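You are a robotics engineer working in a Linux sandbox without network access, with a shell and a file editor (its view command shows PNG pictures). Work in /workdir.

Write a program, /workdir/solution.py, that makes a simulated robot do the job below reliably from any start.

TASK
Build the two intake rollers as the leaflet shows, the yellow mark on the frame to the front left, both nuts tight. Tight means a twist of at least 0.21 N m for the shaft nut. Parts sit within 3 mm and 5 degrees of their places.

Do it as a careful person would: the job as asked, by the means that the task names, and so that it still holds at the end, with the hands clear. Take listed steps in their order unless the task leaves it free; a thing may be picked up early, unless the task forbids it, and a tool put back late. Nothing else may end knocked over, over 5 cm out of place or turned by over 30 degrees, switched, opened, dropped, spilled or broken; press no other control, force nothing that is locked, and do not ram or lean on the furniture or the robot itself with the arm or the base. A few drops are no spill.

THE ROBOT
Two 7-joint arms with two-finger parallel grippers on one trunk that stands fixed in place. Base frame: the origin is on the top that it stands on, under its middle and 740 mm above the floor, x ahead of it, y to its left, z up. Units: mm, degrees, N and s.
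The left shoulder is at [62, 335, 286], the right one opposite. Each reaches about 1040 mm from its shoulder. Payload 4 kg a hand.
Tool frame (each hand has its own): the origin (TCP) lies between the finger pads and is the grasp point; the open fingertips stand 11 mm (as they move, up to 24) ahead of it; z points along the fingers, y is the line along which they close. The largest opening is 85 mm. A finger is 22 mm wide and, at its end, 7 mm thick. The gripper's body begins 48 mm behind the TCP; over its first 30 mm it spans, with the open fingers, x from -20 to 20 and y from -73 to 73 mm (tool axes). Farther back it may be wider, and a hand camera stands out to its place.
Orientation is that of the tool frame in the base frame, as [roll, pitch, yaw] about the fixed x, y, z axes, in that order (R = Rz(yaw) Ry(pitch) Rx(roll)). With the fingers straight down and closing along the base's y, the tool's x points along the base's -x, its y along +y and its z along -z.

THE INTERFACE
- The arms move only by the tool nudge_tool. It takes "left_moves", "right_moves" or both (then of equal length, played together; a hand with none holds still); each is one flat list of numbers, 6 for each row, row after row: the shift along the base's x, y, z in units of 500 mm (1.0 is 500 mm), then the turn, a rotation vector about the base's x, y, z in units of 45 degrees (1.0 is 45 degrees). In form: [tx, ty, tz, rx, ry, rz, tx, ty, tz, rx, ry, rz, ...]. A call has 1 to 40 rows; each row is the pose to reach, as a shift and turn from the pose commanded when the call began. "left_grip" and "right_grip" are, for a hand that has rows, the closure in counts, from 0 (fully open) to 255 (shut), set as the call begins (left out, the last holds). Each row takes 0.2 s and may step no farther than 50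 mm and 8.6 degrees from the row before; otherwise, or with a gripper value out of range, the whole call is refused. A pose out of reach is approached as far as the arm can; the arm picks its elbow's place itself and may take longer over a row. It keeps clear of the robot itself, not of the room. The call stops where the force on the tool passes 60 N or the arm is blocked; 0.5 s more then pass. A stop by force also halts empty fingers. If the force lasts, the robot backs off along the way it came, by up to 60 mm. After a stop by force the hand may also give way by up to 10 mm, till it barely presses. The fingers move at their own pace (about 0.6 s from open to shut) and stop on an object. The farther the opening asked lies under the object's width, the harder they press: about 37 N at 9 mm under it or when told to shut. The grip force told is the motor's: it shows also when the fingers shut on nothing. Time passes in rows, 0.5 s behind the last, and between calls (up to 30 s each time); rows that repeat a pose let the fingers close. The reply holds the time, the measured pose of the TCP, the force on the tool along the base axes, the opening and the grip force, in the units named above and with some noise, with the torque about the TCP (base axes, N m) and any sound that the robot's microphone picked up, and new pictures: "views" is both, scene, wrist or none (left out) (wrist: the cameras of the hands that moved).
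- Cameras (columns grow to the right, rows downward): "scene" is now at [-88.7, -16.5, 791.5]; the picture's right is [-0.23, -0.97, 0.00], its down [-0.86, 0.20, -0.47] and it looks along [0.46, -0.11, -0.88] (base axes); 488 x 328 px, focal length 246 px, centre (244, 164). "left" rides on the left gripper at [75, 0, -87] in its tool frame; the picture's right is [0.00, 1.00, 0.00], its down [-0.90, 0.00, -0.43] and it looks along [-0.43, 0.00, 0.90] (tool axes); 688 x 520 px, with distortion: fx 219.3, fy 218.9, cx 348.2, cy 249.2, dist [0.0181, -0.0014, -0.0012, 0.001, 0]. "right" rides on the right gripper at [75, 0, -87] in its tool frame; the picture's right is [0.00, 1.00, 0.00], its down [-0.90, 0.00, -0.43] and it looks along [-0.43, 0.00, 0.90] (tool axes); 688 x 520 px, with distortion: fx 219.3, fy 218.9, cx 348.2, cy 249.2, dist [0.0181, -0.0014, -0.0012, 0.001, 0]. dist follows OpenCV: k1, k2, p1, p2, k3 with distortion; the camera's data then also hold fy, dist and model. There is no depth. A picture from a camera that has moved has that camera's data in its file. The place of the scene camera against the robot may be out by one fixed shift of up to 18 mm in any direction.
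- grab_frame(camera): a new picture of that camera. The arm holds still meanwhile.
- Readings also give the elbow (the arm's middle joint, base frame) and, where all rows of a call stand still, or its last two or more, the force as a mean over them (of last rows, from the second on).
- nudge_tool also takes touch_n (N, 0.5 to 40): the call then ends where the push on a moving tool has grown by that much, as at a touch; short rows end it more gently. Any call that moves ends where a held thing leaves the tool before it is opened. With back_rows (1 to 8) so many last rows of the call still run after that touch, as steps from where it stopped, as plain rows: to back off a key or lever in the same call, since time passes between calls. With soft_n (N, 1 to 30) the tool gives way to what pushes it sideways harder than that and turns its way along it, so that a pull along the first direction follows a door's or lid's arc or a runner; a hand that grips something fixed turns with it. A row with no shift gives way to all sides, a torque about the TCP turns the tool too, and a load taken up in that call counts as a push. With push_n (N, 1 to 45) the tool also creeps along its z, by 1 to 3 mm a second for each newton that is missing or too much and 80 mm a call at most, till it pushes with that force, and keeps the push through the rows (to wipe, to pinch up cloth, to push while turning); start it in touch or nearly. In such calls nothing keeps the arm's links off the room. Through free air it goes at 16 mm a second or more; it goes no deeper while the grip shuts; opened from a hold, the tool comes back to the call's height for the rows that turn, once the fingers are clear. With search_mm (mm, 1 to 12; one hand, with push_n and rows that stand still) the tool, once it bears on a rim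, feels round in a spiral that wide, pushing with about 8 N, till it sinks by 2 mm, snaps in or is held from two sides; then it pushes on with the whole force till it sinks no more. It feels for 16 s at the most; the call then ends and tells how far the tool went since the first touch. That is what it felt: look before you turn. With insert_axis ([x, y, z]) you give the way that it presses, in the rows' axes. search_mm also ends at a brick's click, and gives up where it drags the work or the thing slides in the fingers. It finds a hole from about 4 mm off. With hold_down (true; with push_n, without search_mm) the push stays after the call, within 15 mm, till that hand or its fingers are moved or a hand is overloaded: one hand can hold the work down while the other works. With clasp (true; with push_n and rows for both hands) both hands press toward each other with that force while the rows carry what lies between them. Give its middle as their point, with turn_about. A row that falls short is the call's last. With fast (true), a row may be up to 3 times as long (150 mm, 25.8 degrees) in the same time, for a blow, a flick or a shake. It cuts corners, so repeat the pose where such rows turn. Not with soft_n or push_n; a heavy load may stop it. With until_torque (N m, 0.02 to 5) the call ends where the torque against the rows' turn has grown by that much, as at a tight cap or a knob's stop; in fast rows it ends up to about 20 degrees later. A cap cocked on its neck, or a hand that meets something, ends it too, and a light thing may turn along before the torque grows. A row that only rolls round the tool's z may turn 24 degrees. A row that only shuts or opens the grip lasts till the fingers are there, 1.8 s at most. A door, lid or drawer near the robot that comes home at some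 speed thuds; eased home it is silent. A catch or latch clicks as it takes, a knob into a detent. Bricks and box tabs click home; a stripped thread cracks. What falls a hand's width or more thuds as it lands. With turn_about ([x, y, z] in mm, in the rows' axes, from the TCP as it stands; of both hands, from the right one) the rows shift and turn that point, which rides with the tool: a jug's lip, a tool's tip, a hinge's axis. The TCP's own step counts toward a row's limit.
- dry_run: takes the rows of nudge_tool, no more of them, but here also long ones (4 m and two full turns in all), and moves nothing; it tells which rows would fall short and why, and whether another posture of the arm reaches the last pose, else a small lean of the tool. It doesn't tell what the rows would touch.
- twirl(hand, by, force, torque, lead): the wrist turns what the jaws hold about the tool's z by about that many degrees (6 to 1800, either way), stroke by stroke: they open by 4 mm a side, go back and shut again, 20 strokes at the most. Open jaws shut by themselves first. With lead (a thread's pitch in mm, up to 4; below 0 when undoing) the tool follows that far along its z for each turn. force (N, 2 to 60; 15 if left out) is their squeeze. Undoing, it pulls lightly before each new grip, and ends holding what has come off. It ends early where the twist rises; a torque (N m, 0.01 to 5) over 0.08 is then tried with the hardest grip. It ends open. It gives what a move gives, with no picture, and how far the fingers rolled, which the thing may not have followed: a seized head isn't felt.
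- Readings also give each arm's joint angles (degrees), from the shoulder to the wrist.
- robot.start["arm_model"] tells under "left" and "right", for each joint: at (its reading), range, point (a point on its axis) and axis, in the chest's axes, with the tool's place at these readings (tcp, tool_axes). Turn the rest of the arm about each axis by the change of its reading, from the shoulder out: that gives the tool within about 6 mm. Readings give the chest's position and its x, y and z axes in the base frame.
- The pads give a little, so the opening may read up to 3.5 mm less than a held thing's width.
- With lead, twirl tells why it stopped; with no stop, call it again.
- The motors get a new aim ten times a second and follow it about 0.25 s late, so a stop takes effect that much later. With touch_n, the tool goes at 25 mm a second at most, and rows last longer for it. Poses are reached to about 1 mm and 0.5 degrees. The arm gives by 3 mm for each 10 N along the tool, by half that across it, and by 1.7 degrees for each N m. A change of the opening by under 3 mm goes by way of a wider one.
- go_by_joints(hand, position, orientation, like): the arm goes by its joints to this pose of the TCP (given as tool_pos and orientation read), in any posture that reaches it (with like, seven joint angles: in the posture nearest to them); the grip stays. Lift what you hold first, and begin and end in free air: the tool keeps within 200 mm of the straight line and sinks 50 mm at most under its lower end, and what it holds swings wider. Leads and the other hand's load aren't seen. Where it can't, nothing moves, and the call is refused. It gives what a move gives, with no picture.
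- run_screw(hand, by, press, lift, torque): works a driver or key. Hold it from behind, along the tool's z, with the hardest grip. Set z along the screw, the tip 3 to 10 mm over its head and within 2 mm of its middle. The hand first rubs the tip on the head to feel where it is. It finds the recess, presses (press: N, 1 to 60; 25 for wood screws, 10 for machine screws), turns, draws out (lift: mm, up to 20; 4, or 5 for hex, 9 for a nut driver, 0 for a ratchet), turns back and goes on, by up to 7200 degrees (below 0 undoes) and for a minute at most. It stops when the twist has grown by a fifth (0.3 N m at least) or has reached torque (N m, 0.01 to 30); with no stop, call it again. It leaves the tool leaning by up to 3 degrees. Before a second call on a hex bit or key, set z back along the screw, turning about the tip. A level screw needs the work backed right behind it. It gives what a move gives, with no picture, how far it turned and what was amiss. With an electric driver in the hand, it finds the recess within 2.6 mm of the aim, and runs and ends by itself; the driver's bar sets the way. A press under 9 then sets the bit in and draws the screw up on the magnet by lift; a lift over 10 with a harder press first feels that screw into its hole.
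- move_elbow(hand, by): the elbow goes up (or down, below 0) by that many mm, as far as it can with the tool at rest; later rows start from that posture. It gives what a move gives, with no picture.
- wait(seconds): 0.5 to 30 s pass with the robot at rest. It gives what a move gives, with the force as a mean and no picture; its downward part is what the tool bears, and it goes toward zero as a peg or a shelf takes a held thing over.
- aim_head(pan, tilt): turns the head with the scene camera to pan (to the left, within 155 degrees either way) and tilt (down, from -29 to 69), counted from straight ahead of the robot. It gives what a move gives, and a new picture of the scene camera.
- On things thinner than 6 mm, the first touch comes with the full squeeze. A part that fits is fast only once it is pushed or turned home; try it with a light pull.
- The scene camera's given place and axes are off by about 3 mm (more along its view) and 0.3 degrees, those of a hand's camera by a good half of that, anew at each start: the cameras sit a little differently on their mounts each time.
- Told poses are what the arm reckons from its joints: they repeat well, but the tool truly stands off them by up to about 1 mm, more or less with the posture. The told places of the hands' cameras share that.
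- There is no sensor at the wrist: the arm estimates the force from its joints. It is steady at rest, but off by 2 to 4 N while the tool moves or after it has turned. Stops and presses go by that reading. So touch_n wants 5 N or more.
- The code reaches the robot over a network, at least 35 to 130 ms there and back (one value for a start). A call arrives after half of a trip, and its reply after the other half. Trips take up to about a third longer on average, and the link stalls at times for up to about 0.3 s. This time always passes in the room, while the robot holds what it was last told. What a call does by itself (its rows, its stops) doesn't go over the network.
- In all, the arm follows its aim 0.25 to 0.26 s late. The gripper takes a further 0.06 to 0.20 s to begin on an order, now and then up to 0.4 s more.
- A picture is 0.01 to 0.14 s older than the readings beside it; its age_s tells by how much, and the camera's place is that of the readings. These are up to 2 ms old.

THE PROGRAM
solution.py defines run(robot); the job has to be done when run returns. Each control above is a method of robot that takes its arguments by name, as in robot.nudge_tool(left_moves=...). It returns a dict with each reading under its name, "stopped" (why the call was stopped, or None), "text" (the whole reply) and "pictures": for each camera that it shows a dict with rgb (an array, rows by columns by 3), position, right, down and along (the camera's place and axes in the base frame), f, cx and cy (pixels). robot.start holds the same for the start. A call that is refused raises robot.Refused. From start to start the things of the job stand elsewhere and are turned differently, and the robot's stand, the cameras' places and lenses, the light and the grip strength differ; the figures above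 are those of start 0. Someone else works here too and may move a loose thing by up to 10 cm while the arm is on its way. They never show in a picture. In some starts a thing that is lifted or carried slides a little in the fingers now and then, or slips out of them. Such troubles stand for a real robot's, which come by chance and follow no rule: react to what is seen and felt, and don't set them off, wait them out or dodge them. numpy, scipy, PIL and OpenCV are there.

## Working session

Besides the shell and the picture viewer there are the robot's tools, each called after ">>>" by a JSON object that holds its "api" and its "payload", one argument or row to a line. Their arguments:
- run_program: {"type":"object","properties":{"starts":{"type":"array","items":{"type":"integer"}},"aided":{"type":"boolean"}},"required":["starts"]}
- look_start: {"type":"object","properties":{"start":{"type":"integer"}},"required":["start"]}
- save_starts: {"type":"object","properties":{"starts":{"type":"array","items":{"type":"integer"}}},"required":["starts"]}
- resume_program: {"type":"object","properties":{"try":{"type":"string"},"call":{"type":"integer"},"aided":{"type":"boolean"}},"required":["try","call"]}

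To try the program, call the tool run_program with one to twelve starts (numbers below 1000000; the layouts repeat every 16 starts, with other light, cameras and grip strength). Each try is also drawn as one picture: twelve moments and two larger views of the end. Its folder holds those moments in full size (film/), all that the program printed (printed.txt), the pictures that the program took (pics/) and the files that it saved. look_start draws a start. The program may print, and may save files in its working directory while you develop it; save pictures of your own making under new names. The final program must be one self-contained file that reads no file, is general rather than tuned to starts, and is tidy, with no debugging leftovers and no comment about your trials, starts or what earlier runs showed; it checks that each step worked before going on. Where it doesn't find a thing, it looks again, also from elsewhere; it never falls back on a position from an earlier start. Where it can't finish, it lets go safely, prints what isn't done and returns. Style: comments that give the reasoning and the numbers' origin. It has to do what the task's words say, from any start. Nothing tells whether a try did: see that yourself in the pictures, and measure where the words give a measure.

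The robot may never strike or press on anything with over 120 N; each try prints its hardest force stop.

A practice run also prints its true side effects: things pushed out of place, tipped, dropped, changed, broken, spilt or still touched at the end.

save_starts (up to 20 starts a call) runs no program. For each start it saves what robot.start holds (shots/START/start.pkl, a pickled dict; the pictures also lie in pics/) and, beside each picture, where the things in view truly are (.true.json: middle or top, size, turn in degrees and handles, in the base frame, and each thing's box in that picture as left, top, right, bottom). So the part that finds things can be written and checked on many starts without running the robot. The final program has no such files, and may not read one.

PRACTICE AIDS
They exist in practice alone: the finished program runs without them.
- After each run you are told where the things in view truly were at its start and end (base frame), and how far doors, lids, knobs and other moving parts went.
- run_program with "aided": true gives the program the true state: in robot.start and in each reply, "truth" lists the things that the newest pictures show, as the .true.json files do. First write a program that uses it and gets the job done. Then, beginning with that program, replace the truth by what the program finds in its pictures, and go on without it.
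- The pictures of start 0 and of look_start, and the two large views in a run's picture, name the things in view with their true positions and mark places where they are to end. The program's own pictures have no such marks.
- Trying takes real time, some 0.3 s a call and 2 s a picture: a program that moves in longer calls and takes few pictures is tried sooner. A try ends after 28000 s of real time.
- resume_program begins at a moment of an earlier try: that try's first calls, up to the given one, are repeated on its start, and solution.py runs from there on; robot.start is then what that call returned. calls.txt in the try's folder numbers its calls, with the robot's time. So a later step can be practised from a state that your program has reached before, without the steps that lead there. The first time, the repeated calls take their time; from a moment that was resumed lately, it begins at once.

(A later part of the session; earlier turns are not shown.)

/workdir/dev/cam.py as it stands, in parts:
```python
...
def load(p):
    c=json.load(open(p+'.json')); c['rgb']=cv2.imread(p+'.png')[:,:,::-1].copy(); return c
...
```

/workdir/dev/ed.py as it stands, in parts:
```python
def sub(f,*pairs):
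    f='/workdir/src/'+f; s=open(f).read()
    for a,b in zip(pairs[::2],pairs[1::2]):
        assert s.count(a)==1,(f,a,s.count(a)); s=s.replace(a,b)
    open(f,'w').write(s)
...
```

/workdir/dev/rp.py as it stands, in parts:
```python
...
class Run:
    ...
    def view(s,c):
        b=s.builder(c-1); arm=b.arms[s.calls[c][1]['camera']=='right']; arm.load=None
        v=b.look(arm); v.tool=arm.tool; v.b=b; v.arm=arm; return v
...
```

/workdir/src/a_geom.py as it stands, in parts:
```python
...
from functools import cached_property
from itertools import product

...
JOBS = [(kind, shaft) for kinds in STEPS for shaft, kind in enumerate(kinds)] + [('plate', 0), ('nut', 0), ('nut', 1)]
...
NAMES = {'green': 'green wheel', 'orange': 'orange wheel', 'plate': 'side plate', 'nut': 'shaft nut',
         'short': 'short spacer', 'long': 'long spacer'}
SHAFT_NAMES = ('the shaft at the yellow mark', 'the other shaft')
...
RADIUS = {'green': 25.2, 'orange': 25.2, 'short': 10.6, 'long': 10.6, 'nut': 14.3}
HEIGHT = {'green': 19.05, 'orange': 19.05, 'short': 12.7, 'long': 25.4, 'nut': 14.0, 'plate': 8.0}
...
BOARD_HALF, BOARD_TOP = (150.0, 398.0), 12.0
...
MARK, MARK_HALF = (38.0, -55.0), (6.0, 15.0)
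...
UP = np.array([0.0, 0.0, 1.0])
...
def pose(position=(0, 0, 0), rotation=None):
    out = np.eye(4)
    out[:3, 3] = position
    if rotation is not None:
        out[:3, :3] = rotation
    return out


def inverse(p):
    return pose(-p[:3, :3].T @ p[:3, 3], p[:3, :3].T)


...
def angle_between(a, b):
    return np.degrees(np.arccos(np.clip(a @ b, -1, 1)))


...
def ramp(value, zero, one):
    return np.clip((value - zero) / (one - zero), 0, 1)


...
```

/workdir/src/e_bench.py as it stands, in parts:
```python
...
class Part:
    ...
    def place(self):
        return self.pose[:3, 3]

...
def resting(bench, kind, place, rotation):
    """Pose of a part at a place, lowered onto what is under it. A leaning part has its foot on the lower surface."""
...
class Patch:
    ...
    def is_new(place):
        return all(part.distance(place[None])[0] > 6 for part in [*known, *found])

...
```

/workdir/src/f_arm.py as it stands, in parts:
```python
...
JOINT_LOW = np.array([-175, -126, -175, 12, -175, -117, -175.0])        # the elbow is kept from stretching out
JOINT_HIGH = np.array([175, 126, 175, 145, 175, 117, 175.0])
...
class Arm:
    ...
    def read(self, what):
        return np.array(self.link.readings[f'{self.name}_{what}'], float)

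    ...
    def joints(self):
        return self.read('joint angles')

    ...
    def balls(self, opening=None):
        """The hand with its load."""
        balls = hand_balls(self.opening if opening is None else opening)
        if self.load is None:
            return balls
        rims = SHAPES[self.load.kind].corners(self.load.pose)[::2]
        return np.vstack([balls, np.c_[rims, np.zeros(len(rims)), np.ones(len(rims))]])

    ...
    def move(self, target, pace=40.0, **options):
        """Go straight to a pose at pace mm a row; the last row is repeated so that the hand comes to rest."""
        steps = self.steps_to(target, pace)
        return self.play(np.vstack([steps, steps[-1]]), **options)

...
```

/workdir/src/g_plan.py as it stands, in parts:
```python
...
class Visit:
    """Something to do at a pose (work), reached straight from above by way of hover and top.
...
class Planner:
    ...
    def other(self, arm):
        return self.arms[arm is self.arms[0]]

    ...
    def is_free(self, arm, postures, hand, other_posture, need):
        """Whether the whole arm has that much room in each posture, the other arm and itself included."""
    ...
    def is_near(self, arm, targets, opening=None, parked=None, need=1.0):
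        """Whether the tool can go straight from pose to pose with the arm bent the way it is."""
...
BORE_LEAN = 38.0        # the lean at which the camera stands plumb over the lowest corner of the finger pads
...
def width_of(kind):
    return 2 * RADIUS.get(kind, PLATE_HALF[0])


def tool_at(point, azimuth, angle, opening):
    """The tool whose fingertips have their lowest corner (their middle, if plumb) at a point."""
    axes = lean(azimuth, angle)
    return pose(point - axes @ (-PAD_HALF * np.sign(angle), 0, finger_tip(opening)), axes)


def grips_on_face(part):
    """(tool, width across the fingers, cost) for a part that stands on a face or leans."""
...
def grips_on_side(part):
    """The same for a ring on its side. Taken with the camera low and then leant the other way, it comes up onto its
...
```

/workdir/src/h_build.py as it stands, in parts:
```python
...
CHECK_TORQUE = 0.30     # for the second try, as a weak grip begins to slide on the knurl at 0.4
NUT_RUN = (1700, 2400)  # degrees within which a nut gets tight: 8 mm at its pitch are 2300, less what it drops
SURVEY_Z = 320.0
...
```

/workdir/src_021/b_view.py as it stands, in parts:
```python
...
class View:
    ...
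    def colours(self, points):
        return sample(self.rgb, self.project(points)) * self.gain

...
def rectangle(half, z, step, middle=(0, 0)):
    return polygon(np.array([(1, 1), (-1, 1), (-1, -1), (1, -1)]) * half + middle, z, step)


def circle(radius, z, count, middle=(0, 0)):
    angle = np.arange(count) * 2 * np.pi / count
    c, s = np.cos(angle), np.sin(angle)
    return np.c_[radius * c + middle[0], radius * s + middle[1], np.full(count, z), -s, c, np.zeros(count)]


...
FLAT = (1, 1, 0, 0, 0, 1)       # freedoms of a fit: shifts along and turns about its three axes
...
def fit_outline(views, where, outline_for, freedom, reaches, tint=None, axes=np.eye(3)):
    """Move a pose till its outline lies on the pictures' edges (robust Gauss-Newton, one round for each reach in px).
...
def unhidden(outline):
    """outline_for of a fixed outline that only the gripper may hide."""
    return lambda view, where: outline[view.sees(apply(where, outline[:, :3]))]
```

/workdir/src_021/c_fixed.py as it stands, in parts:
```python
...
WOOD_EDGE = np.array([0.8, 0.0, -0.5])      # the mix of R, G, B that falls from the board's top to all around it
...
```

```bash
cd /workdir; sed -n 420,520p src/h_build.py; cat src/f_arm.py
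```

```text
            firm = 'rose to the torque' in reply['text']
            if down and firm:
                self.tight.append(shaft)
                return

    # Trouble ---------------------------------------------------------------------------------------------------------

    def regain(self, arm, shaft):
        """A part lost right over its place may have fallen onto the shaft: feel for it at each height where it stops."""
        load, arm.lost = arm.lost, None
        self.last_place = apply(arm.tool, load.place)
        arm.grip(load.width + 11)
        if np.hypot(*(self.last_place - self.seat(load.kind, shaft))[:2]) > 6:
            return
        threaded = bottom(arm.tool, load) < TIP_Z - 3
        lowest = bottom(self.planner.last.visit.work, load)
        for z in {'nut': [TIP_Z - 3], 'plate': [TIP_Z, lowest]}.get(load.kind, [LEDGE_Z, lowest]):
            arm.shift(UP * (z - bottom(arm.tool, load)), pace=5, touch_n=TOUCH)
            arm.grip(load.width - 6)
            if arm.opening > load.width - 3:
                arm.grip(load.width - 10)
                arm.load = load
                return
            arm.grip(load.width + 11)
        if threaded and load.kind not in ('plate', 'nut'):      # the lowest seat is out of the fingers' reach
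            self.bench.put(load.kind, shaft)

    def recover(self, kind, shaft):
        """Get the hands up, and see what has changed."""
        for arm in self.arms:
            if arm.lost:
                self.regain(arm, shaft)
            arm.rise()
        if self.holder:
            self.look(self.holder)
        elif self.bench.unbuilt(kind):
            self.search(kind, self.bench.unbuilt(kind), 3)

    def add(self, kind, shaft):
        """Put the next part on. After trouble the step is begun anew, and in another posture if it recurs."""
        done = self.bench.built
        fit = {'plate': self.fit_plate, 'nut': self.fit_nut}.get(kind, self.thread_ring)
        self.planner.shunned.clear()
        for attempt in range(8):
            try:
                if attempt:
                    self.recover(kind, shaft)
                if self.bench.built == done:
                    fit(self.fetch(kind, shaft), shaft)
                if kind == 'nut' and shaft not in self.tight:
                    self.tighten(shaft)
                self.planner.last.arm.rise()
                return
            except Trouble as trouble:
                print(f'{NAMES[kind]}: {trouble}')
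                log('== TROUBLE', kind, trouble)  # DEV
                if self.planner.last and (attempt or isinstance(trouble, Blocked)):
                    self.planner.shun()
        raise Trouble(f'the {NAMES[kind]} could not be put on')

    def build(self):
        for shift in ((0, 0, 0), (-40, 30, 50), (30, -40, 25)):
            try:
                self.survey(shift)
                break
            except Trouble as trouble:
                print(f'survey: {trouble}')
        else:
            raise Trouble('the table could not be made out')
        for kind, shaft in JOBS[self.bench.built:]:
            checkpoint(self)  # DEV
            self.add(kind, shaft)
        checkpoint(self)  # DEV

    def withdraw(self):
        """Put down what is still held, and take both hands away from the work."""
        for arm in sorted(self.arms, key=lambda arm: arm.load is None):
            for step in (arm.rise, lambda: arm.load and self.set_down(arm),
                         lambda: self.planner.park(arm, self.planner.rests(arm)[0])):
                try:
                    step()
                except Trouble as trouble:
                    print(f'{arm.name} hand: {trouble}')

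    def undone(self):
        jobs = [f'{NAMES[kind]} on {SHAFT_NAMES[shaft]}' for kind, shaft in JOBS[self.bench.built if self.bench else 0:]]
        return jobs + [f'tightening the nut on {SHAFT_NAMES[shaft]}' for shaft in (0, 1) if shaft not in self.tight]


def run(robot):
    builder = Builder(robot)
    try:
        builder.build()
    except Trouble as trouble:
        print(f'Stopping: {trouble}.')
    if builder.planner:
        builder.withdraw()
    undone = builder.undone()
    print(f'Not done: {"; ".join(undone)}.' if undone else 'Both rollers are built and both nuts are tight.')
# ---------------------------------------------------------------------------------------------------------------------
# The arms
# ---------------------------------------------------------------------------------------------------------------------

# From the robot's arm model, without its sideways offsets of about 12 mm: good to a few degrees in each joint.
SHOULDER, UPPER_ARM, FOREARM, HAND = np.array([60.0, 330.0, 285.9]), 420.8, 314.3, 309.5
JOINT_LOW = np.array([-175, -126, -175, 12, -175, -117, -175.0])        # the elbow is kept from stretching out
JOINT_HIGH = np.array([175, 126, 175, 145, 175, 117, 175.0])
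JOINT_SPEED = 23.0                          # degrees a second of go_by_joints
BASE_RADIUS, POLE, POLE_RADIUS = 47.0, (-55.0, 0.0), 45.0
CAMERA = np.array([75.0, 0.0, -87.0])       # in tool axes
TRAVEL_Z = 228.0                            # TCP height at which fingers and load pass 25 mm over the shafts
PAD_HALF, WIDE_OPEN = 11.0, 85.0
OPENINGS, COUNTS = (0, 11.2, 21.5, 41.2, 52.3, 65.2, 72.5, 85), (255, 220, 190, 130, 100, 60, 40, 0)


def lean(azimuth, angle):
    """Tool axes for fingers that point down, tipped by angle toward the azimuth, with the camera on that side."""
    return rot_z(azimuth) @ rot_y(-angle) @ np.diag([1.0, -1.0, -1.0])


def finger_tip(opening):
    """How far the fingertips stand ahead of the TCP: they swing on links of 57.15 mm, from 11 (open) to 24 (shut)."""
    return 24.8 - 57.15 + np.sqrt(57.15 ** 2 - (opening / 2 - 5.4) ** 2)


def hand_balls(opening):
    """The hand as balls in tool axes: x, y, z, radius, and how many mm of room count as one for that ball."""
    y, z = opening / 2, finger_tip(opening)
    finger = [(x, y + out, z, 0, 1) for x in (-PAD_HALF, PAD_HALF) for out in (0, 7.5)]
    finger += [(x, y + 3.8, z - back, 3.8, 1) for x in (-7.2, 0, 7.2) for back in (3.8, 10, 17, 26)]
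    finger += [(x, y + out, z - back, r, 1) for x in (-4, 4) for out, back, r in ((9, 16, 7), (10, 27, 9))]
    finger += [(0, y + 15, z - 38, 14, 2), (0, y + 20, z - 50, 17, 2), (0, max(y + 15, 42), -55, 22, 3),
               (0, 46, -82, 25, 3), (0, 18, -66, 24, 3)]
    body = [(0, 0, -112, 44, 4), (84, 0, -107, 32, 2), (55, 0, -130, 28, 4)]
    body += [(0, 0, back, 48, 5) for back in (-155, -205, -255)] + [(0, 0, -HAND, 62, 5)]
    return np.vstack([finger, np.multiply(finger, (1, -1, 1, 1, 1)), body])


def forward(side, joints):
    """Elbows, wrists and tool poses for rows of joint angles; side is 1 for the left arm, -1 for the right."""
    q = np.atleast_2d(joints) * (-side, 1, side, 1, side, 1, side)
    upper = Rotation.from_euler('ZY', q[:, :2], degrees=True)
    fore = upper * Rotation.from_euler('ZY', q[:, 2:4], degrees=True)
    hand = fore * Rotation.from_euler('ZYZ', q[:, 4:] + (0, 0, 180), degrees=True)
    elbows = SHOULDER * (1, side, 1) + upper.apply(UP * UPPER_ARM)
    wrists = elbows + fore.apply(UP * FOREARM)
    tools = np.tile(np.eye(4), (len(q), 1, 1))
    tools[:, :3, :3], tools[:, :3, 3] = hand.as_matrix(), wrists + hand.apply(UP * HAND)
    return elbows, wrists, tools


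def backward(side, tools, swivel, flip):
    """Joint angles for tool poses, with the third joint at swivel and the sixth of the sign flip. A pose out of reach
    comes out with the elbow straight, which is past JOINT_LOW."""
    reach = tools[:, :3, 3] - HAND * tools[:, :3, 2] - SHOULDER * (1, side, 1)
    bend = np.arccos(np.clip(((reach ** 2).sum(1) - UPPER_ARM ** 2 - FOREARM ** 2) / (2 * UPPER_ARM * FOREARM), -1, 1))
    wrist = np.c_[FOREARM * np.sin(bend), 0 * bend, UPPER_ARM + FOREARM * np.cos(bend)] @ rot_z(side * swivel).T
    out = (reach[:, :2] ** 2).sum(1) - wrist[:, 1] ** 2
    level = np.sqrt(np.maximum(out, 0))
    q = np.degrees(np.c_[np.arctan2(reach[:, 1], reach[:, 0]) - np.arctan2(wrist[:, 1], level),
                         np.arctan2(level, reach[:, 2]) - np.arctan2(wrist[:, 0], wrist[:, 2]),
                         np.full(len(bend), np.radians(side * swivel)), bend * (out > 0)])
    fore = Rotation.from_euler('ZY', q[:, :2], degrees=True) * Rotation.from_euler('ZY', q[:, 2:], degrees=True)
    m = fore.inv().as_matrix() @ tools[:, :3, :3]
    hand = np.c_[np.arctan2(flip * m[:, 1, 2], flip * m[:, 0, 2]), flip * np.arccos(np.clip(m[:, 2, 2], -1, 1)),
                 np.arctan2(-flip * m[:, 2, 1], flip * m[:, 2, 0])]
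    return wrap(np.c_[q, np.degrees(hand)]) * (-side, 1, side, 1, side, 1, side)


def wrist_bent(joints):
    return np.r_[joints[:5], np.copysign(max(abs(joints[5]), 30), joints[5]), joints[6]]


def placed(balls, tools):
    """Balls given in tool axes at each of some tool poses: poses x balls x 5."""
    out = np.tile(balls, (len(tools), 1, 1))
    out[..., :3] = balls[:, :3] @ tools[:, :3, :3].transpose(0, 2, 1) + tools[:, None, :3, 3]
    return out


def link_balls(start, end, radius):
    points = start[:, None] + (end - start)[:, None] * np.linspace(0, 1, 8)[:, None]
    return np.concatenate([points, np.broadcast_to((radius, 5), points.shape[:2] + (2,))], -1)


def arm_balls(side, joints, hand):
    """Upper arm (8 balls), forearm (8) and hand for rows of joint angles."""
    elbows, wrists, tools = forward(side, joints)
    return np.concatenate([link_balls(0 * elbows + SHOULDER * (1, side, 1), elbows, 62), link_balls(elbows, wrists, 60),
                           placed(hand, tools)], 1)


def between(start, end, count):
    """Poses on the straight way from one to another, without the first."""
    spin = turn_vector(end[:3, :3] @ start[:3, :3].T)
    step = np.r_[end[:3, 3] - start[:3, 3], spin]
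    return np.array([nudged(start, step * (i + 1) / count) for i in range(count)])


class Blocked(Trouble):
    """The arm could not make a move."""


class Link:
    """The robot and its newest readings."""

    def __init__(self, robot):
        self.robot, self.readings = robot, dict(robot.start)

    def call(self, control, **arguments):
        try:
            reply = getattr(self.robot, control)(**arguments)
        except self.robot.Refused as refusal:
            raise Blocked(f'{control} was refused: {refusal}') from None
        self.readings.update(reply)
        return reply


def as_rows(steps):
    """Steps of shift (mm) and turn (degrees) in the units of nudge_tool."""
    return [float(value) for value in (np.atleast_2d(steps) / (500, 500, 500, 45, 45, 45)).ravel()]


class Arm:
    """One arm. Moves are reckoned from the measured pose, so the lag that friction leaves is made up as it goes."""

    def __init__(self, link, name):
        self.link, self.name, self.side = link, name, 1 if name == 'left' else -1
        self.offset, self.gain = np.zeros(3), np.ones(3)        # of its camera
        self.load = None                                        # the held part, its pose in tool axes
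        self.lost = None                                        # the load that has just slipped out

    def read(self, what):
        return np.array(self.link.readings[f'{self.name}_{what}'], float)

    @property
    def tool(self):
        return pose(self.read('tool_pos'), Rotation.from_euler('xyz', self.read('orientation'), degrees=True).as_matrix())

    @property
    def joints(self):
        return self.read('joint angles')

    @property
    def opening(self):
        return float(self.read('opening'))

    def balls(self, opening=None):
        """The hand with its load."""
        balls = hand_balls(self.opening if opening is None else opening)
        if self.load is None:
            return balls
        rims = SHAPES[self.load.kind].corners(self.load.pose)[::2]
        return np.vstack([balls, np.c_[rims, np.zeros(len(rims)), np.ones(len(rims))]])

    def checked(self, reply):
        if self.load is not None and self.opening < self.load.width - 4:
            self.load, self.lost = None, self.load
            raise Trouble('the part slipped out of the fingers')
        if 'out of reach' in reply['text']:
            raise Blocked('the arm fell short of a pose')
        return reply

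    def play(self, steps, opening=None, **options):
        """Run rows. A stop that no option asked for is trouble."""
        expected = bool(options.keys() & {'touch_n', 'push_n', 'until_torque'})
        if opening is not None:
            options[f'{self.name}_grip'] = int(round(np.interp(opening, OPENINGS, COUNTS)))
        reply = self.checked(self.link.call('nudge_tool', **{f'{self.name}_moves': as_rows(steps)}, **options))
        # The robot may notice a slip one call later than the opening shows it.
        if reply['stopped'] and not expected and (self.load or 'left the tool' not in reply['stopped']):
            raise Blocked(f'the arm was stopped: {reply["stopped"]}')
        return reply

    def steps_to(self, target, pace=40.0, count=1):
        step = np.r_[target[:3, 3] - self.tool[:3, 3], turn_vector(target[:3, :3] @ self.tool[:3, :3].T)]
        count = int(np.ceil(max(count, min(38, np.linalg.norm(step[:3]) / pace), np.linalg.norm(step[3:]) / 7)))
        return step * np.arange(1, count + 1)[:, None] / count

    def move(self, target, pace=40.0, **options):
        """Go straight to a pose at pace mm a row; the last row is repeated so that the hand comes to rest."""
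        steps = self.steps_to(target, pace)
        return self.play(np.vstack([steps, steps[-1]]), **options)

    def shift(self, by, pace=40.0, **options):
        return self.move(shifted(self.tool, by), pace, **options)

    def grip(self, opening):
        self.play(np.zeros((2, 6)), opening)

    def rise(self):
        """Straight up to the travel height, or as far as the arm reaches. All that may hang over the hand is the robot
        itself, and then there is room ahead."""
        if self.tool[2, 3] < TRAVEL_Z - 5:
            try:
                self.shift(UP * (TRAVEL_Z - self.tool[2, 3]), pace=20)
            except Blocked:
                if self.tool[0, 3] < SHOULDER[0] + 200:
                    self.shift(np.array([60, 0, 0]), pace=20)
                    self.shift(UP * (TRAVEL_Z - self.tool[2, 3]), pace=20)
                elif self.tool[2, 3] < 90:      # the fingers are still among the loose parts
                    raise

    def swing(self, joints, splits=2):
        """Go to a posture by the joints; where the robot won't take that way at once, in halves."""
        tool = forward(self.side, joints)[2][0]
        angles = Rotation.from_matrix(tool[:3, :3]).as_euler('xyz', degrees=True)
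        try:
            reply = self.link.call('go_by_joints', hand=self.name, position=tool[:3, 3].tolist(),
                                   orientation=angles.tolist(), like=joints.tolist())
        except Blocked:
            if not splits:
                raise
            for stop in (wrist_bent((self.joints + joints) / 2), joints):
                self.swing(stop, splits - 1)
            return
        if self.checked(reply)['stopped']:
            raise Blocked(f'the arm was stopped: {reply["stopped"]}')

    def twirl(self, by, **options):
        return self.link.call('twirl', hand=self.name, by=by, lead=float(np.copysign(PITCH, by)), **options)

    def follow(self, way):
        for stop in way:
            if stop.shape == (4, 4):
                self.move(stop)
            else:
                self.swing(stop)

    def picture(self):
        return self.link.call('grab_frame', camera=self.name)['pictures'][self.name]
```

```bash
cd /workdir; awk 'length>120 && !/# DEV$/ {print FILENAME":"FNR":"length": "$0}' src/*.py; grep -n "LEVEL\|MARK_HALF" src/*.py dev/*.py | head; cat dev/ed.py
```

```text
src/c_fixed.py:40:123:     where, share = fit_outline(views, where, unhidden(rectangle(BOARD_HALF, BOARD_TOP, 12)), FLAT, (9, 5, 3, 2), WOOD_EDGE)
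src/e_bench.py:147:132:                 behind = view.position + (level - view.position) * (BOARD_TOP - view.position[2]) / (level - view.position)[..., 2:]
src/e_bench.py:154:122:         peaks = (score == ndimage.maximum_filter(score, int(RADIUS.get(kind, 90.0) / cell) + 4)) & (score > 0.06) & wanted
src/e_bench.py:285:130:             where, share = fit_outline(views, resting(bench, kind, where[:3, 3], where[:3, :3]), shape.outline, freedom, (reach,))
src/e_bench.py:351:125:         fresh = [spot for spot in spots[kind] if is_new(spot[1]) and (kind != 'nut' or np.hypot(*(spot[1] - mark)[:2]) > 15)]
src/e_bench.py:422:124:         inside, outside = (view.colours(shifts[:, None] + circle(radius + gap, 0, 20)[:, :3]) @ tint for gap in (-0.7, 0.9))
src/f_arm.py:139:122:         return pose(self.read('tool_pos'), Rotation.from_euler('xyz', self.read('orientation'), degrees=True).as_matrix())
src/g_plan.py:89:123:             return np.r_[joints[0], min(joints[1], 15), joints[2], min(joints[3], 85), joints[4], joints[5] / 2, joints[6]]
src/g_plan.py:146:124:                 and self.is_free(arm, path, arm.balls(opening), self.other(arm).joints if parked is None else parked, need))
src/g_plan.py:190:122:         if (far < 6 and bent < 8) or (far < 40 and bent < 45 and self.is_near(arm, [visit.hover], visit.opening, parked)):
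src/g_plan.py:293:121:     for tool, across, cost in [*(grips_on_face(part) if tilt < 70 else ()), *(grips_on_side(part) if tilt > 30 else ())]:
src/h_build.py:109:123:         """Look at a part from two sides at close range, ending over it. Returns it as now seen, or None if it has gone."""
src/h_build.py:114:127:         arm.move(next((aside for aside in asides if self.planner.is_near(arm, [aside, visit.hover], visit.opening)), arm.tool),
src/h_build.py:129:121:         """Look over the table from up to so many places, nearest the last work first, till count of a kind are known."""
src/h_build.py:222:122:                 visits.append(Visit(tool, load.width + 11, load.width, 30 * ramp(free, 60, 30) + 100 * ramp(clash, 3, 0)))
src/h_build.py:235:122:         usual = inverse(tool_at(-UP * HEIGHT[kind] / 4, 90, 0 if kind in ('plate', 'nut') else BORE_LEAN, width_of(kind)))
src/h_build.py:258:123:             return load.score > 0.3 and angle_between(bore, -UP) < 10 and abs(load.place[0]) < load.width / 4 and depth > 3
src/h_build.py:428:121:         """A part lost right over its place may have fallen onto the shaft: feel for it at each height where it stops."""
src/h_build.py:505:121:         jobs = [f'{NAMES[kind]} on {SHAFT_NAMES[shaft]}' for kind, shaft in JOBS[self.bench.built if self.bench else 0:]]
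src/a_geom.py:44:MARK, MARK_HALF = (38.0, -55.0), (6.0, 15.0)
src/b_view.py:154:LEVEL = (1, 1, 1, 0, 0, 1)
def sub(f,*pairs):
    f='/workdir/src/'+f; s=open(f).read()
    for a,b in zip(pairs[::2],pairs[1::2]):
        assert s.count(a)==1,(f,a,s.count(a)); s=s.replace(a,b)
    open(f,'w').write(s)
def span(f,a,b,new):
    """replace from the start of a up to (not including) b"""
    f='/workdir/src/'+f; s=open(f).read(); assert s.count(a)==1,(a,s.count(a)); i=s.index(a); j=s.index(b,i+1) if b else len(s)
    open(f,'w').write(s[:i]+new+s[j:])
```

```bash
cd /workdir; cat src/c_fixed.py | sed -n 30,48p; echo ....; sed -n 138,160p src/e_bench.py; echo ....; sed -n 278,290p src/e_bench.py; echo ....; sed -n 345,356p src/e_bench.py; echo ....; sed -n 412,429p src/e_bench.py; cat src/g_plan.py
```

```text
def yellowness(rgb):
    return tints(rgb)[1]


def find_board(views):
    """The board is the big rectangle of wood colour on the grey table; its white label marks its front."""
    xs, ys = np.arange(-100, 1100, 8.0), np.arange(-850, 850, 8.0)
    wood = mean_over(views, lattice(xs, ys, [BOARD_TOP]), lambda rgb: np.clip(yellowness(rgb), -0.1, 0.5))
    where = best_rectangle(wood, xs, ys, BOARD_HALF, 40, np.arange(-90, 90, 3))
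    where, share = fit_outline(views, where, unhidden(rectangle(BOARD_HALF, BOARD_TOP, 12)), FLAT, (9, 5, 3, 2), WOOD_EDGE)
    if share < 0.2:
        raise Trouble('the kit board is not in sight')
    label = lattice([LABEL[0] - 3, LABEL[0] + 3], np.linspace(-50, 50, 21), [BOARD_TOP])
    return facing(views, where, label, lambda rgb: rgb[..., 2])


def balance(view, board, otherwise):
    """Take colour cast and exposure out of a picture by the board's wood, or as in this camera's last picture."""
....
        level = points + UP * (22 if kind == 'long' else 10)
        radius = RADIUS.get(kind, 45.0) / cell
        total, weights = np.zeros(points.shape[:2]), 0.02
        for view in views:
            seen, rgb = view.sees(level), view.colours(level)
            if not seen.any():
                continue
            like = (likeness(kind, rgb, ground_colour(kind, rgb, seen)) * seen).astype(np.float32)
            if kind == 'long':
                behind = view.position + (level - view.position) * (BOARD_TOP - view.position[2]) / (level - view.position)[..., 2:]
                like *= (np.abs(apply(inverse(bench.board), behind)[..., :2] - LABEL) > np.add(LABEL_HALF, 2)).any(-1)
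            weight = ramp(cv2.blur(seen.astype(np.float32), (7, 7)), 0.5, 1.0)
            weight = weight * (400 / np.linalg.norm(level - view.position, axis=-1)) ** 4
            total += weight * (cv2.filter2D(like, -1, disc(radius)) - cv2.filter2D(like, -1, disc(2 * radius))) / 0.75
            weights = weights + weight
        score = total / weights
        peaks = (score == ndimage.maximum_filter(score, int(RADIUS.get(kind, 90.0) / cell) + 4)) & (score > 0.06) & wanted
        spots[kind] = sorted(zip(score[peaks], points[peaks] + 10 * UP), key=lambda spot: -spot[0])
    return spots


def ground_colour(kind, rgb, seen):
    """A map in 3 mm cells with the spacers rubbed out: by a median for dark ones, by an opening for light ones."""
....

    def tipped(angles, headings):
        rotations = [turn(rot_z(heading)[:, 1] * angle) @ upright[:3, :3] for angle in angles for heading in headings]
        return best_shifts(views, shape, [resting(bench, kind, place, rotation) for rotation in rotations], 6)

    def settled(where, freedom):
        for reach in (2, 2, 1.5, 1.5):
            where, share = fit_outline(views, resting(bench, kind, where[:3, 3], where[:3, :3]), shape.outline, freedom, (reach,))
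        return where, share

    guesses = [upright] + tipped([90], range(0, 360 if kind == 'nut' else 180, 15))[:3]
    slants = [15, 30] if kind in WHEELS else [25, 45, 65]
    if kind == 'nut':
....
    def sightings(kind):
        for part in expected:
            if part.kind == kind:
                again = locate(views, bench, kind, part.place)
                again.score += 0.08 * (np.linalg.norm(again.place - part.place) < 6)
                yield again
        fresh = [spot for spot in spots[kind] if is_new(spot[1]) and (kind != 'nut' or np.hypot(*(spot[1] - mark)[:2]) > 15)]
        for colour, place in fresh[:bench.unbuilt(kind) + (6 if kind == 'long' else 2)]:
            likely = ramp(colour, 0.0, 0.45 if kind == 'short' else 0.25)
            if likely > SIGHTING:
                part = locate(views, bench, kind, place)
                part.score *= likely
....


def locate_tip(view, place):
    """The end of a stud near a place, or None. From plumb above its flat mirrors the ceiling light, so it is a bright
    disc, which in dim light merges with its chamfer. Blue is left out, which makes the plate dark."""
    tint = np.array([0.6, 0.4, 0.0])
    across = np.arange(-5.4, 5.5, 0.3)
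    shifts = place + lattice(across, across, [0])
    fits = []
    for radius in TIP_RADII:
        inside, outside = (view.colours(shifts[:, None] + circle(radius + gap, 0, 20)[:, :3]) @ tint for gap in (-0.7, 0.9))
        guess = pose(shifts[np.minimum(inside - outside, 60).mean(1).argmax()])
        fits.append(fit_outline([view], guess, lambda *_: circle(radius, 0, 24), SLIDE, (1.5, 1.2), tint))
    where, share = max(fits, key=lambda fit: fit[1])
    log('tip shares', [fit[1] for fit in fits])  # DEV
    return where[:3, 3] if share > 0.6 else None


# ---------------------------------------------------------------------------------------------------------------------
# Choosing a hand, a posture and a way there
# ---------------------------------------------------------------------------------------------------------------------

HOVER = 60.0            # over a grasp: the fingers clear all loose parts, and the camera sees 0.8 mm a pixel


class Visit:
    """Something to do at a pose (work), reached straight from above by way of hover and top.

    cost weighs it against others, in seconds of travel. The fingers go from opening to shut there. part is the one to
    be taken; yaw is that of a held part against the frame.
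    """

    def __init__(self, work, opening, shut, cost=0.0, part=None, hover=HOVER, top=TRAVEL_Z, yaw=0.0):
        self.work, self.opening, self.shut, self.cost, self.part, self.yaw = work, opening, shut, cost, part, yaw
        self.hover = shifted(work, UP * hover)
        self.top = shifted(work, UP * max(hover, top - work[2, 3]))
        self.column = np.array([self.top, (self.top + self.hover) / 2, self.hover, shifted(work, UP * hover / 2),
                                shifted(work, UP * hover / 7), work])


class Plan:
    """A visit with the arm that makes it, its joints down the column, and where the other arm is parked meanwhile.
    The way there holds tool poses to go to straight, and postures to go to by the joints."""

    def __init__(self, arm, visit, joints, way, parked):
        self.arm, self.visit, self.joints, self.way, self.parked = arm, visit, joints, way, parked


class Planner:
    """Keeps the arms clear of the table's things and of each other. One arm works while the other is parked."""

    def __init__(self, bench, arms):
        self.bench, self.arms = bench, arms
        self.last = None        # the plan last followed
        self.shunned = []       # (arm, posture) of visits that went wrong

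    def other(self, arm):
        return self.arms[arm is self.arms[0]]

    def room(self, balls, but=None):
        """Least room of some balls (the last but one axis) to the ground, and to everything that stands on it."""
        flat = balls.reshape(-1, 5)
        points = flat[:, :3]
        ground = np.minimum(points[:, 2], box_distance(apply(inverse(self.bench.board), points), BOARD_HALF, BOARD_TOP))
        things = [self.bench.leaflet_distance(points), post_distance(points, POLE_RADIUS, 900, POLE)]
        # The robot keeps its hands 11 mm from its arms' bases.
        things += [post_distance(points, BASE_RADIUS + 11, SHOULDER[2], SHOULDER[:2] * (1, side)) for side in (1, -1)]
        things = np.min(things, 0)
        low = points[:, 2] - flat[:, 3] < TIP_Z + 30
        things[low] = np.minimum(things[low], self.bench.fixture_distance(points[low]))
        low = points[:, 2] - flat[:, 3] < 80
        for part in self.bench.parts:
            if part is not but:
                things[low] = np.minimum(things[low], part.distance(points[low]))
        return [((room - flat[:, 3]) / flat[:, 4]).reshape(balls.shape[:-1]).min(-1) for room in (ground, things)]

    def hand_costs(self, visits):
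        """What the nearness of things adds to each visit. Poses are known to about 1 mm."""
        costs = np.zeros(len(visits))
        for key in {(visit.opening, visit.shut, visit.part) for visit in visits}:
            group = [i for i, visit in enumerate(visits) if (visit.opening, visit.shut, visit.part) == key]
            columns = np.array([visits[i].column for i in group])
            balls = [placed(hand_balls(key[0]), columns.reshape(-1, 4, 4)).reshape(len(group), -1, 5)]
            balls += [placed(hand_balls(opening), columns[:, -1]) for opening in (key[1], (key[0] + key[1]) / 2)]
            ground, things = self.room(np.concatenate(balls, 1), key[2])
            costs[group] = 60 * np.maximum(1.8 - ground, 0) + 20 * ramp(things, 6, 1) + 60 * np.maximum(1 - things, 0)
        return costs

    def is_free(self, arm, postures, hand, other_posture, need):
        """Whether the whole arm has that much room in each posture, the other arm and itself included."""
        balls = arm_balls(arm.side, postures, hand)
        if min(room.min() for room in self.room(balls[:, 3:])) < need:
            return False
        others = arm_balls(-arm.side, other_posture, self.other(arm).balls())
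        for mine, theirs, gap in ((balls, others[:, others[0, :, 3] > 12], 12), (balls[:, 16:], balls[:, :8], 6)):
            apart = np.linalg.norm(mine[:, :, None, :3] - theirs[:, None, :, :3], axis=-1)
            if (apart - mine[:, :, None, 3] - theirs[:, None, :, 3]).min() < gap:
                return False
        return True

    def route(self, arm, start, goal, other_posture):
        """Postures that lead from start to goal, straight or over the top; None if all ways are barred."""
        def raised(joints, by):
            return np.clip(joints - np.array([0, by, 0, 0, 0, 0, 0]), JOINT_LOW + 5, JOINT_HIGH - 5)

        def straightened(joints):
            return np.r_[joints[0], min(joints[1], 15), joints[2], min(joints[3], 85), joints[4], joints[5] / 2, joints[6]]

        ways = [[]] + [[raised((start + goal) / 2, by)] for by in (12, 25)] + [[straightened((start + goal) / 2)]]
        ways += [[raised(start, by), raised(goal, by)] for by in (15, 30)] + [[straightened(start), straightened(goal)]]
        for way in ways:
            stops = [start] + [wrist_bent(joints) for joints in way] + [goal]
            lines = [np.linspace(a, b, int(np.abs(b - a).max() / 3) + 4) for a, b in zip(stops, stops[1:])]
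            path = np.vstack(lines)
            # The ends were checked as visits. In between, the simple arm model is off by some 10 mm.
            away = np.minimum(np.abs(path - start).max(1), np.abs(path - goal).max(1))
            padded = arm.balls() + (0, 0, 0, 14, 0)
            if all(not rows.any() or self.is_free(arm, path[rows], hand, other_posture, 1)
                   for rows, hand in ((away > 15, padded), ((away > 4) & (away <= 15), arm.balls()))):
                return [leg for line in lines for leg in self.legs(arm, line)]
        return None

    def legs(self, arm, line):
        """Split a line of postures till go_by_joints takes each piece as it is: it leaves a way on which the tool
        strays 200 mm from the straight line or sinks 50 mm under its ends. No piece ends with the wrist straight,
        where a pose no longer tells the posture."""
        places = forward(arm.side, line)[2][:, :3, 3]
        stray = np.linalg.norm(places - np.linspace(places[0], places[-1], len(line)), axis=1).max()
        cuts = [i for i in range(1, len(line) - 1) if abs(line[i, 5]) > 20]
        if not cuts or (stray < 160 and places[:, 2].min() > min(places[0, 2], places[-1, 2]) - 30):
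            return [line[-1]]
        cut = min(cuts, key=lambda i: abs(i - len(line) / 2))
        return self.legs(arm, line[:cut + 1]) + self.legs(arm, line[cut:])

    @staticmethod
    def rests(arm):
        """Folded high over its own side of the table or swung back, the nearer first. The wrist stays much as it is."""
        wrist = np.clip(arm.joints[4:], (-160, -55, -160), (160, 55, 160))
        swings = sorted((-50, -130), key=lambda angle: abs(angle - arm.joints[0]))
        return [wrist_bent(np.r_[angle, 15, 0, 85, wrist]) for angle in swings]

    def postures(self, arm, visits):
        """For each way to bend the arm: the joint angles down each visit's column, and what they cost. With a load,
        go_by_joints won't take the wrist through straight."""
        columns = np.array([visit.column for visit in visits])
        for swivel, flip in product((0, -35, 35, -70, 70), [np.sign(arm.joints[5])] if arm.load else (1, -1)):
            joints = backward(arm.side, columns.reshape(-1, 4, 4), swivel, flip).reshape(len(visits), -1, 7)
            margin = np.minimum(joints - JOINT_LOW, JOINT_HIGH - joints).min((1, 2))
            bent = np.abs(joints[..., 5]).min(1)        # a straight wrist is singular
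            sweep = np.ptp(joints, axis=1).max(1)
            costs = 15 * ramp(margin, 25, 7) + 12 * ramp(bent, 35, 14) + sweep / 20 + abs(swivel) / 12
            for which, posture in self.shunned:
                costs += 25 * (which is arm) * ramp(np.abs(joints[:, -1] - posture).max(1), 50, 15)
            yield joints, np.where((margin > 7) & (bent > 14) & (sweep < 80), costs, np.inf)

    def is_near(self, arm, targets, opening=None, parked=None, need=1.0):
        """Whether the tool can go straight from pose to pose with the arm bent the way it is."""
        now = arm.joints
        tools = np.vstack([between(a, b, 4 + int(np.linalg.norm((b - a)[:3, 3]) / 10))
                           for a, b in zip([arm.tool] + targets, targets)])
        path = backward(arm.side, tools, now[2], np.sign(now[5]))
        return (np.abs(path - now).max() < 70 and (np.minimum(path - JOINT_LOW, JOINT_HIGH - path) > 5).all()
                and np.abs(path[:, 5]).min() > 10
                and self.is_free(arm, path, arm.balls(opening), self.other(arm).joints if parked is None else parked, need))

    def risen(self, arm):
        """The way straight up toward the travel height as far as there is room, and the posture at its end."""
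        for share in (1.0, 0.6, 0.3):
            top = shifted(arm.tool, UP * share * (TRAVEL_Z - arm.tool[2, 3]))
            if top[2, 3] > arm.tool[2, 3] + 5 and self.is_near(arm, [top], need=-2):
                here, there = backward(arm.side, np.array([arm.tool, top]), arm.joints[2], np.sign(arm.joints[5]))
                return [top], arm.joints + wrap(there - here)
        return [], arm.joints

    def choose(self, arms, visits, onward=None):
        """The cheapest plan for one of the visits. onward gives, for each arm, the ends of the carry to the shaft."""
        costs = self.hand_costs(visits) + [visit.cost for visit in visits]
        visits, costs = [visit for visit, cost in zip(visits, costs) if cost < 250], costs[costs < 250]
        options = []
        for arm in arms if visits else []:
            if onward:
                ends, extra, azimuths = onward[arm]
                extra = extra + np.array([self.mismatch(visit, azimuths) for visit in visits])
            for joints, strain in self.postures(arm, visits):
                far = np.abs(joints[:, 2] - arm.joints).max(1)
                total = costs + strain + far / JOINT_SPEED + 8 * ramp(far, 20, 35)
                if onward:      # a long carry counts double: a part that slips on the way may be lost
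                    carry = np.abs(joints[:, :1] - ends).max(2) * 2 / JOINT_SPEED + extra
                    total += carry.min(1, initial=np.inf, where=joints[:, :1, 5] * ends[:, 5] > 0)
                options += [(total[i], arm, visits[i], joints[i]) for i in np.flatnonzero(np.isfinite(total))]
        risen = {arm: self.risen(arm) for arm in arms}
        for _, arm, visit, joints in sorted(options, key=lambda option: option[0])[:400]:
            for parked in self.rests(self.other(arm)):
                if self.is_free(arm, joints, hand_balls(visit.opening)[-7:], parked, 0):
                    way = self.way_to(arm, visit, joints, parked, *risen[arm])
                    if way is not None:
                        return Plan(arm, visit, joints, way, parked)
        raise Trouble('no hand finds a clear way to it')

    def mismatch(self, visit, azimuths):
        """Cost of arriving at the shaft at each azimuth after a grip: a wheel's hexagon fits only every 60 degrees."""
        turned = yaw_of(visit.part.pose) + azimuths - yaw_of(visit.work) - yaw_of(self.bench.frame)
        return 30.0 * (visit.part.kind in WHEELS) * (np.abs(wrap(turned - 30, 60)) > 6.5)

    def way_to(self, arm, visit, joints, parked, rise, start):
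        """Nothing if the hand is over the visit already; else up and across, straight if the posture changes little."""
        far, bent = np.linalg.norm((visit.hover - arm.tool)[:3, 3]), np.abs(joints[2] - arm.joints).max()
        if (far < 6 and bent < 8) or (far < 40 and bent < 45 and self.is_near(arm, [visit.hover], visit.opening, parked)):
            return []
        change = np.abs(joints[0] - start)
        if change.max() < 45 and change[2] < 20 and self.is_near(arm, rise + [visit.top], None, parked, 3):
            return rise + [visit.top]
        legs = self.route(arm, start, joints[0], parked)
        return legs and rise + legs

    def ends(self, arm, visits):
        """(postures, costs, azimuths) of the ways in which an arm could make one of the visits."""
        costs, azimuths = self.hand_costs(visits), [yaw_of(visit.work) for visit in visits]
        ways = [(joints[:, 0], strain + costs, azimuths) for joints, strain in self.postures(arm, visits)]
        joints, costs, azimuths = (np.concatenate(column) for column in zip(*ways))
        return joints[costs < 100], costs[costs < 100], azimuths[costs < 100]

    def shun(self):
        """Make the posture of the last plan dearer."""
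        self.shunned.append((self.last.arm, self.last.joints[-1]))

    def park(self, arm, posture):
        if np.abs(arm.joints - posture)[[1, 3]].max() < 8 and np.linalg.norm(
                arm.tool[:3, 3] - forward(arm.side, posture)[2][0, :3, 3]) < 70:
            return
        rise, start = self.risen(arm)
        legs = self.route(arm, start, posture, self.other(arm).joints)
        if legs is None:
            raise Trouble(f'the {arm.name} arm finds no way to its rest')
        arm.follow(rise + legs)

    def travel(self, plan):
        self.last = plan
        self.park(self.other(plan.arm), plan.parked)
        log('travel', plan.arm.name, plan.visit.work[:3, 3], 'cost', plan.visit.cost, self.hand_costs([plan.visit]), [w.ndim for w in plan.way], plan.joints[0].round(), plan.joints[-1].round())  # DEV
        plan.arm.follow(plan.way)


# ---------------------------------------------------------------------------------------------------------------------
# Grips
# ---------------------------------------------------------------------------------------------------------------------

BORE_LEAN = 38.0        # the lean at which the camera stands plumb over the lowest corner of the finger pads
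LEANS = np.arange(-28, 63, 6)       # at which neither camera nor wrist meets the board
AZIMUTHS = np.arange(0, 360, 12.0)


def face_up(where):
    return where if where[2, 2] >= 0 else where @ pose(rotation=rot_y(180))


def slant(kind, where):
    """How far a part is from the way it goes onto its shaft. Only a nut has a wrong way up."""
    return tilt_of(where if kind == 'nut' else face_up(where))


def width_of(kind):
    return 2 * RADIUS.get(kind, PLATE_HALF[0])


def tool_at(point, azimuth, angle, opening):
    """The tool whose fingertips have their lowest corner (their middle, if plumb) at a point."""
    axes = lean(azimuth, angle)
    return pose(point - axes @ (-PAD_HALF * np.sign(angle), 0, finger_tip(opening)), axes)


def grips_on_face(part):
    """(tool, width across the fingers, cost) for a part that stands on a face or leans."""
    kind, base, width = part.kind, face_up(part.pose), width_of(part.kind)
    # From the part's lower face to the fingers; higher grips clear pegs and the board's edge but hold less.
    lifts = {'plate': (-4, 2), 'short': (2.5, 5), 'long': (8, 14.5), 'nut': (3.5, 6)}.get(kind, (3, 10.5))
    # Where there is no room for the lean that the shaft asks for, any will do to bring the part out into the open.
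    azimuths, leans, ahead = AZIMUTHS - yaw_of(base), {BORE_LEAN: 0, 15: 60, 0: 60, -22: 80, 56: 80}, 0
    if kind == 'plate':
        azimuths, leans = (90, -90), {0: 0}
    elif slant(kind, part.pose) > 90:
        # The hand can't swing through half a turn at the board, so a nut on its head is first put on its rim.
        lifts, leans, ahead = (2, 4.5), {LEANS[-1]: 80, LEANS[0]: 90, 0: 120, -12: 120, 15: 120}, 3
    elif kind == 'nut':
        leans = {0: 0, 15: 60, -12: 60, BORE_LEAN: 60, -22: 80, 56: 80}
    for azimuth, lift, angle in product(azimuths, lifts, leans):
        point = rot_z(azimuth) @ (ahead * np.sign(angle), 0, lift - HEIGHT[kind] / 2)
        yield base @ tool_at(point, azimuth, angle, width), width, leans[angle] + 15 * (lift > lifts[0])


def grips_on_side(part):
    """The same for a ring on its side. Taken with the camera low and then leant the other way, it comes up onto its
    face. Where there is no room for that, even a grip by its faces will do to bring it out."""
    kind, bore = part.kind, part.pose[:3, 2]
    heading = np.degrees(np.arctan2(bore[1], bore[0]))
    under = min(RADIUS[kind] - 2.1, 14)         # how far the fingers reach below its middle
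    quarters = (0, 180, 90, 270) if tilt_of(face_up(part.pose)) > 70 else (0, 180)
    for quarter, angle, aside, lift in product(quarters, (-22, -10, 0, 20, 40), (0, -5, 5), (0, 3)):
        across = HEIGHT[kind] if quarter % 180 else width_of(kind)
        point = part.place + rot_z(heading + quarter) @ (aside - 7 * np.sign(angle), 0, lift - under)
        tool = tool_at(point, heading + quarter, angle, across)
        tilt = release_tilts(kind, inverse(tool) @ part.pose).min()
        yield tool, across, (55 + tilt / 2 if tilt < falls_upright(kind) else 110) + abs(aside) + 2 * lift


def grips(part):
    """All the visits by which a part could be taken. Those that don't leave it ready for its shaft cost more."""
    tilt = 0 if part.kind == 'plate' else tilt_of(face_up(part.pose))
    doubt = 40 * ramp(part.score, 0.7, 0.4)
    visits = []
    for tool, across, cost in [*(grips_on_face(part) if tilt < 70 else ()), *(grips_on_side(part) if tilt > 30 else ())]:
        visits.append(Visit(tool, across + 14, across, cost + doubt, part))
        visits.append(Visit(tool, across + 8, across, cost + doubt + 14, part, top=0))      # for tight corners
    return visits


def release_tilts(kind, held):
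    """The slant of a held part at each lean of the hand."""
    return np.array([slant(kind, pose(rotation=lean(0, angle)) @ held) for angle in LEANS])


def falls_upright(kind):
    """A ring let go at a tilt falls onto its face while its middle is over that; 20 degrees are kept in hand."""
    return np.degrees(np.arctan2(width_of(kind), HEIGHT[kind])) - 20
```

```bash
cd /workdir/dev; cat > e40.py <<'EOF'
from ed import *
sub('a_geom.py', "MARK, MARK_HALF = (38.0, -55.0), (6.0, 15.0)", "MARK = (38.0, -55.0)")
sub('b_view.py', "LEVEL = (1, 1, 1, 0, 0, 1)\n", "")
sub('c_fixed.py', """    where, share = fit_outline(views, where, unhidden(rectangle(BOARD_HALF, BOARD_TOP, 12)), FLAT, (9, 5, 3, 2), WOOD_EDGE)
""", """    edge = unhidden(rectangle(BOARD_HALF, BOARD_TOP, 12))
    where, share = fit_outline(views, where, edge, FLAT, (9, 5, 3, 2), WOOD_EDGE)
""")
sub('e_bench.py', """            if kind == 'long':
                behind = view.position + (level - view.position) * (BOARD_TOP - view.position[2]) / (level - view.position)[..., 2:]
""", """            if kind == 'long':      # the board's label is just as white
                rays = level - view.position
                behind = view.position + rays * (BOARD_TOP - view.position[2]) / rays[..., 2:]
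""", """        peaks = (score == ndimage.maximum_filter(score, int(RADIUS.get(kind, 90.0) / cell) + 4)) & (score > 0.06) & wanted
""", """        highest = ndimage.maximum_filter(score, int(RADIUS.get(kind, 90.0) / cell) + 4)
        peaks = (score == highest) & (score > 0.06) & wanted
""", """            where, share = fit_outline(views, resting(bench, kind, where[:3, 3], where[:3, :3]), shape.outline, freedom, (reach,))
""", """            where = resting(bench, kind, where[:3, 3], where[:3, :3])
            where, share = fit_outline(views, where, shape.outline, freedom, (reach,))
""", """        fresh = [spot for spot in spots[kind] if is_new(spot[1]) and (kind != 'nut' or np.hypot(*(spot[1] - mark)[:2]) > 15)]
""", """        fresh = [(colour, place) for colour, place in spots[kind]
                 if is_new(place) and (kind != 'nut' or np.hypot(*(place - mark)[:2]) > 15)]
""", """        inside, outside = (view.colours(shifts[:, None] + circle(radius + gap, 0, 20)[:, :3]) @ tint for gap in (-0.7, 0.9))
""", """        inside, outside = (view.colours(shifts[:, None] + circle(radius + gap, 0, 20)[:, :3]) @ tint
                           for gap in (-0.7, 0.9))
""")
sub('f_arm.py', """        return pose(self.read('tool_pos'), Rotation.from_euler('xyz', self.read('orientation'), degrees=True).as_matrix())
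""", """        rotation = Rotation.from_euler('xyz', self.read('orientation'), degrees=True)
        return pose(self.read('tool_pos'), rotation.as_matrix())
""")
sub('g_plan.py', """            return np.r_[joints[0], min(joints[1], 15), joints[2], min(joints[3], 85), joints[4], joints[5] / 2, joints[6]]
""", """            return np.minimum(joints, (180, 15, 180, 85, 180, 180, 180)) * (1, 1, 1, 1, 1, 0.5, 1)
""", """        return (np.abs(path - now).max() < 70 and (np.minimum(path - JOINT_LOW, JOINT_HIGH - path) > 5).all()
                and np.abs(path[:, 5]).min() > 10
                and self.is_free(arm, path, arm.balls(opening), self.other(arm).joints if parked is None else parked, need))
""", """        parked = self.other(arm).joints if parked is None else parked
        return (np.abs(path - now).max() < 70 and (np.minimum(path - JOINT_LOW, JOINT_HIGH - path) > 5).all()
                and np.abs(path[:, 5]).min() > 10 and self.is_free(arm, path, arm.balls(opening), parked, need))
""", """        if (far < 6 and bent < 8) or (far < 40 and bent < 45 and self.is_near(arm, [visit.hover], visit.opening, parked)):
            return []
""", """        if far < 40 and bent < 45 and (far < 6 and bent < 8 or self.is_near(arm, [visit.hover], visit.opening, parked)):
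            return []
""", """    for tool, across, cost in [*(grips_on_face(part) if tilt < 70 else ()), *(grips_on_side(part) if tilt > 30 else ())]:
""", """    for tool, across, cost in chain(grips_on_face(part) if tilt < 70 else (), grips_on_side(part) if tilt > 30 else ()):
""")
sub('a_geom.py', "from itertools import product", "from itertools import chain, product")
sub('h_build.py', '''"""Look at a part from two sides at close range, ending over it. Returns it as now seen, or None if it has gone."""''',
 '''"""Look closely at a part from two sides, ending over it. Returns it as now seen, or None if it has gone."""''',
"""        arm.move(next((aside for aside in asides if self.planner.is_near(arm, [aside, visit.hover], visit.opening)), arm.tool),
                 opening=visit.opening)
""", """        clear = (aside for aside in asides if self.planner.is_near(arm, [aside, visit.hover], visit.opening))
        arm.move(next(clear, arm.tool), opening=visit.opening)
""", '''"""Look over the table from up to so many places, nearest the last work first, till count of a kind are known."""''',
'''"""Look at up to so many places on the table, nearest the last work first, till count of a kind are known."""''',
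"""                visits.append(Visit(tool, load.width + 11, load.width, 30 * ramp(free, 60, 30) + 100 * ramp(clash, 3, 0)))
""", """                cost = 30 * ramp(free, 60, 30) + 100 * ramp(clash, 3, 0)
                visits.append(Visit(tool, load.width + 11, load.width, cost))
""", """        usual = inverse(tool_at(-UP * HEIGHT[kind] / 4, 90, 0 if kind in ('plate', 'nut') else BORE_LEAN, width_of(kind)))
""", """        angle = 0 if kind in ('plate', 'nut') else BORE_LEAN
        usual = inverse(tool_at(-UP * HEIGHT[kind] / 4, 90, angle, width_of(kind)))
""", """            return load.score > 0.3 and angle_between(bore, -UP) < 10 and abs(load.place[0]) < load.width / 4 and depth > 3
""", """            on_pads = abs(load.place[0]) < load.width / 4 and depth > 3
            return on_pads and load.score > 0.3 and angle_between(bore, -UP) < 10
""", '''"""A part lost right over its place may have fallen onto the shaft: feel for it at each height where it stops."""''',
'''"""A part lost right over its place may have fallen onto the shaft: feel for it wherever it could stop."""''',
"""        jobs = [f'{NAMES[kind]} on {SHAFT_NAMES[shaft]}' for kind, shaft in JOBS[self.bench.built if self.bench else 0:]]
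""", """        built = self.bench.built if self.bench else 0
        jobs = [f'{NAMES[kind]} on {SHAFT_NAMES[shaft]}' for kind, shaft in JOBS[built:]]
""", "NUT_RUN = (1700, 2400)  # degrees within which a nut gets tight: 8 mm at its pitch are 2300, less what it drops",
"NUT_RUN = (1700, 2400)  # degrees within which a nut gets tight: it has 7.5 mm to go on the thread, which are 2160")
EOF
python3 e40.py; cd ..; awk 'length>120 && !/# DEV$/ {print FILENAME":"FNR":"length": "$0}' src/*.py; python3 dev/build.py; cd dev; time python3 mock.py "[6]" | tail -5
```

```text
2130 lines
start 6
   take orange [ 151. -301.   10.] 0 left cost 14.0 5 [ 64.  59.   0.  78. 127. -49. -62.]
   take nut [734. 241.  19.] 0 left cost 14.0 0 [  8.  66.   0.  44.   0.  70. -80.]
   clock 902 swings 27 cpu 37
real	0m37.297s
user	0m59.771s
sys	0m0.931s
```

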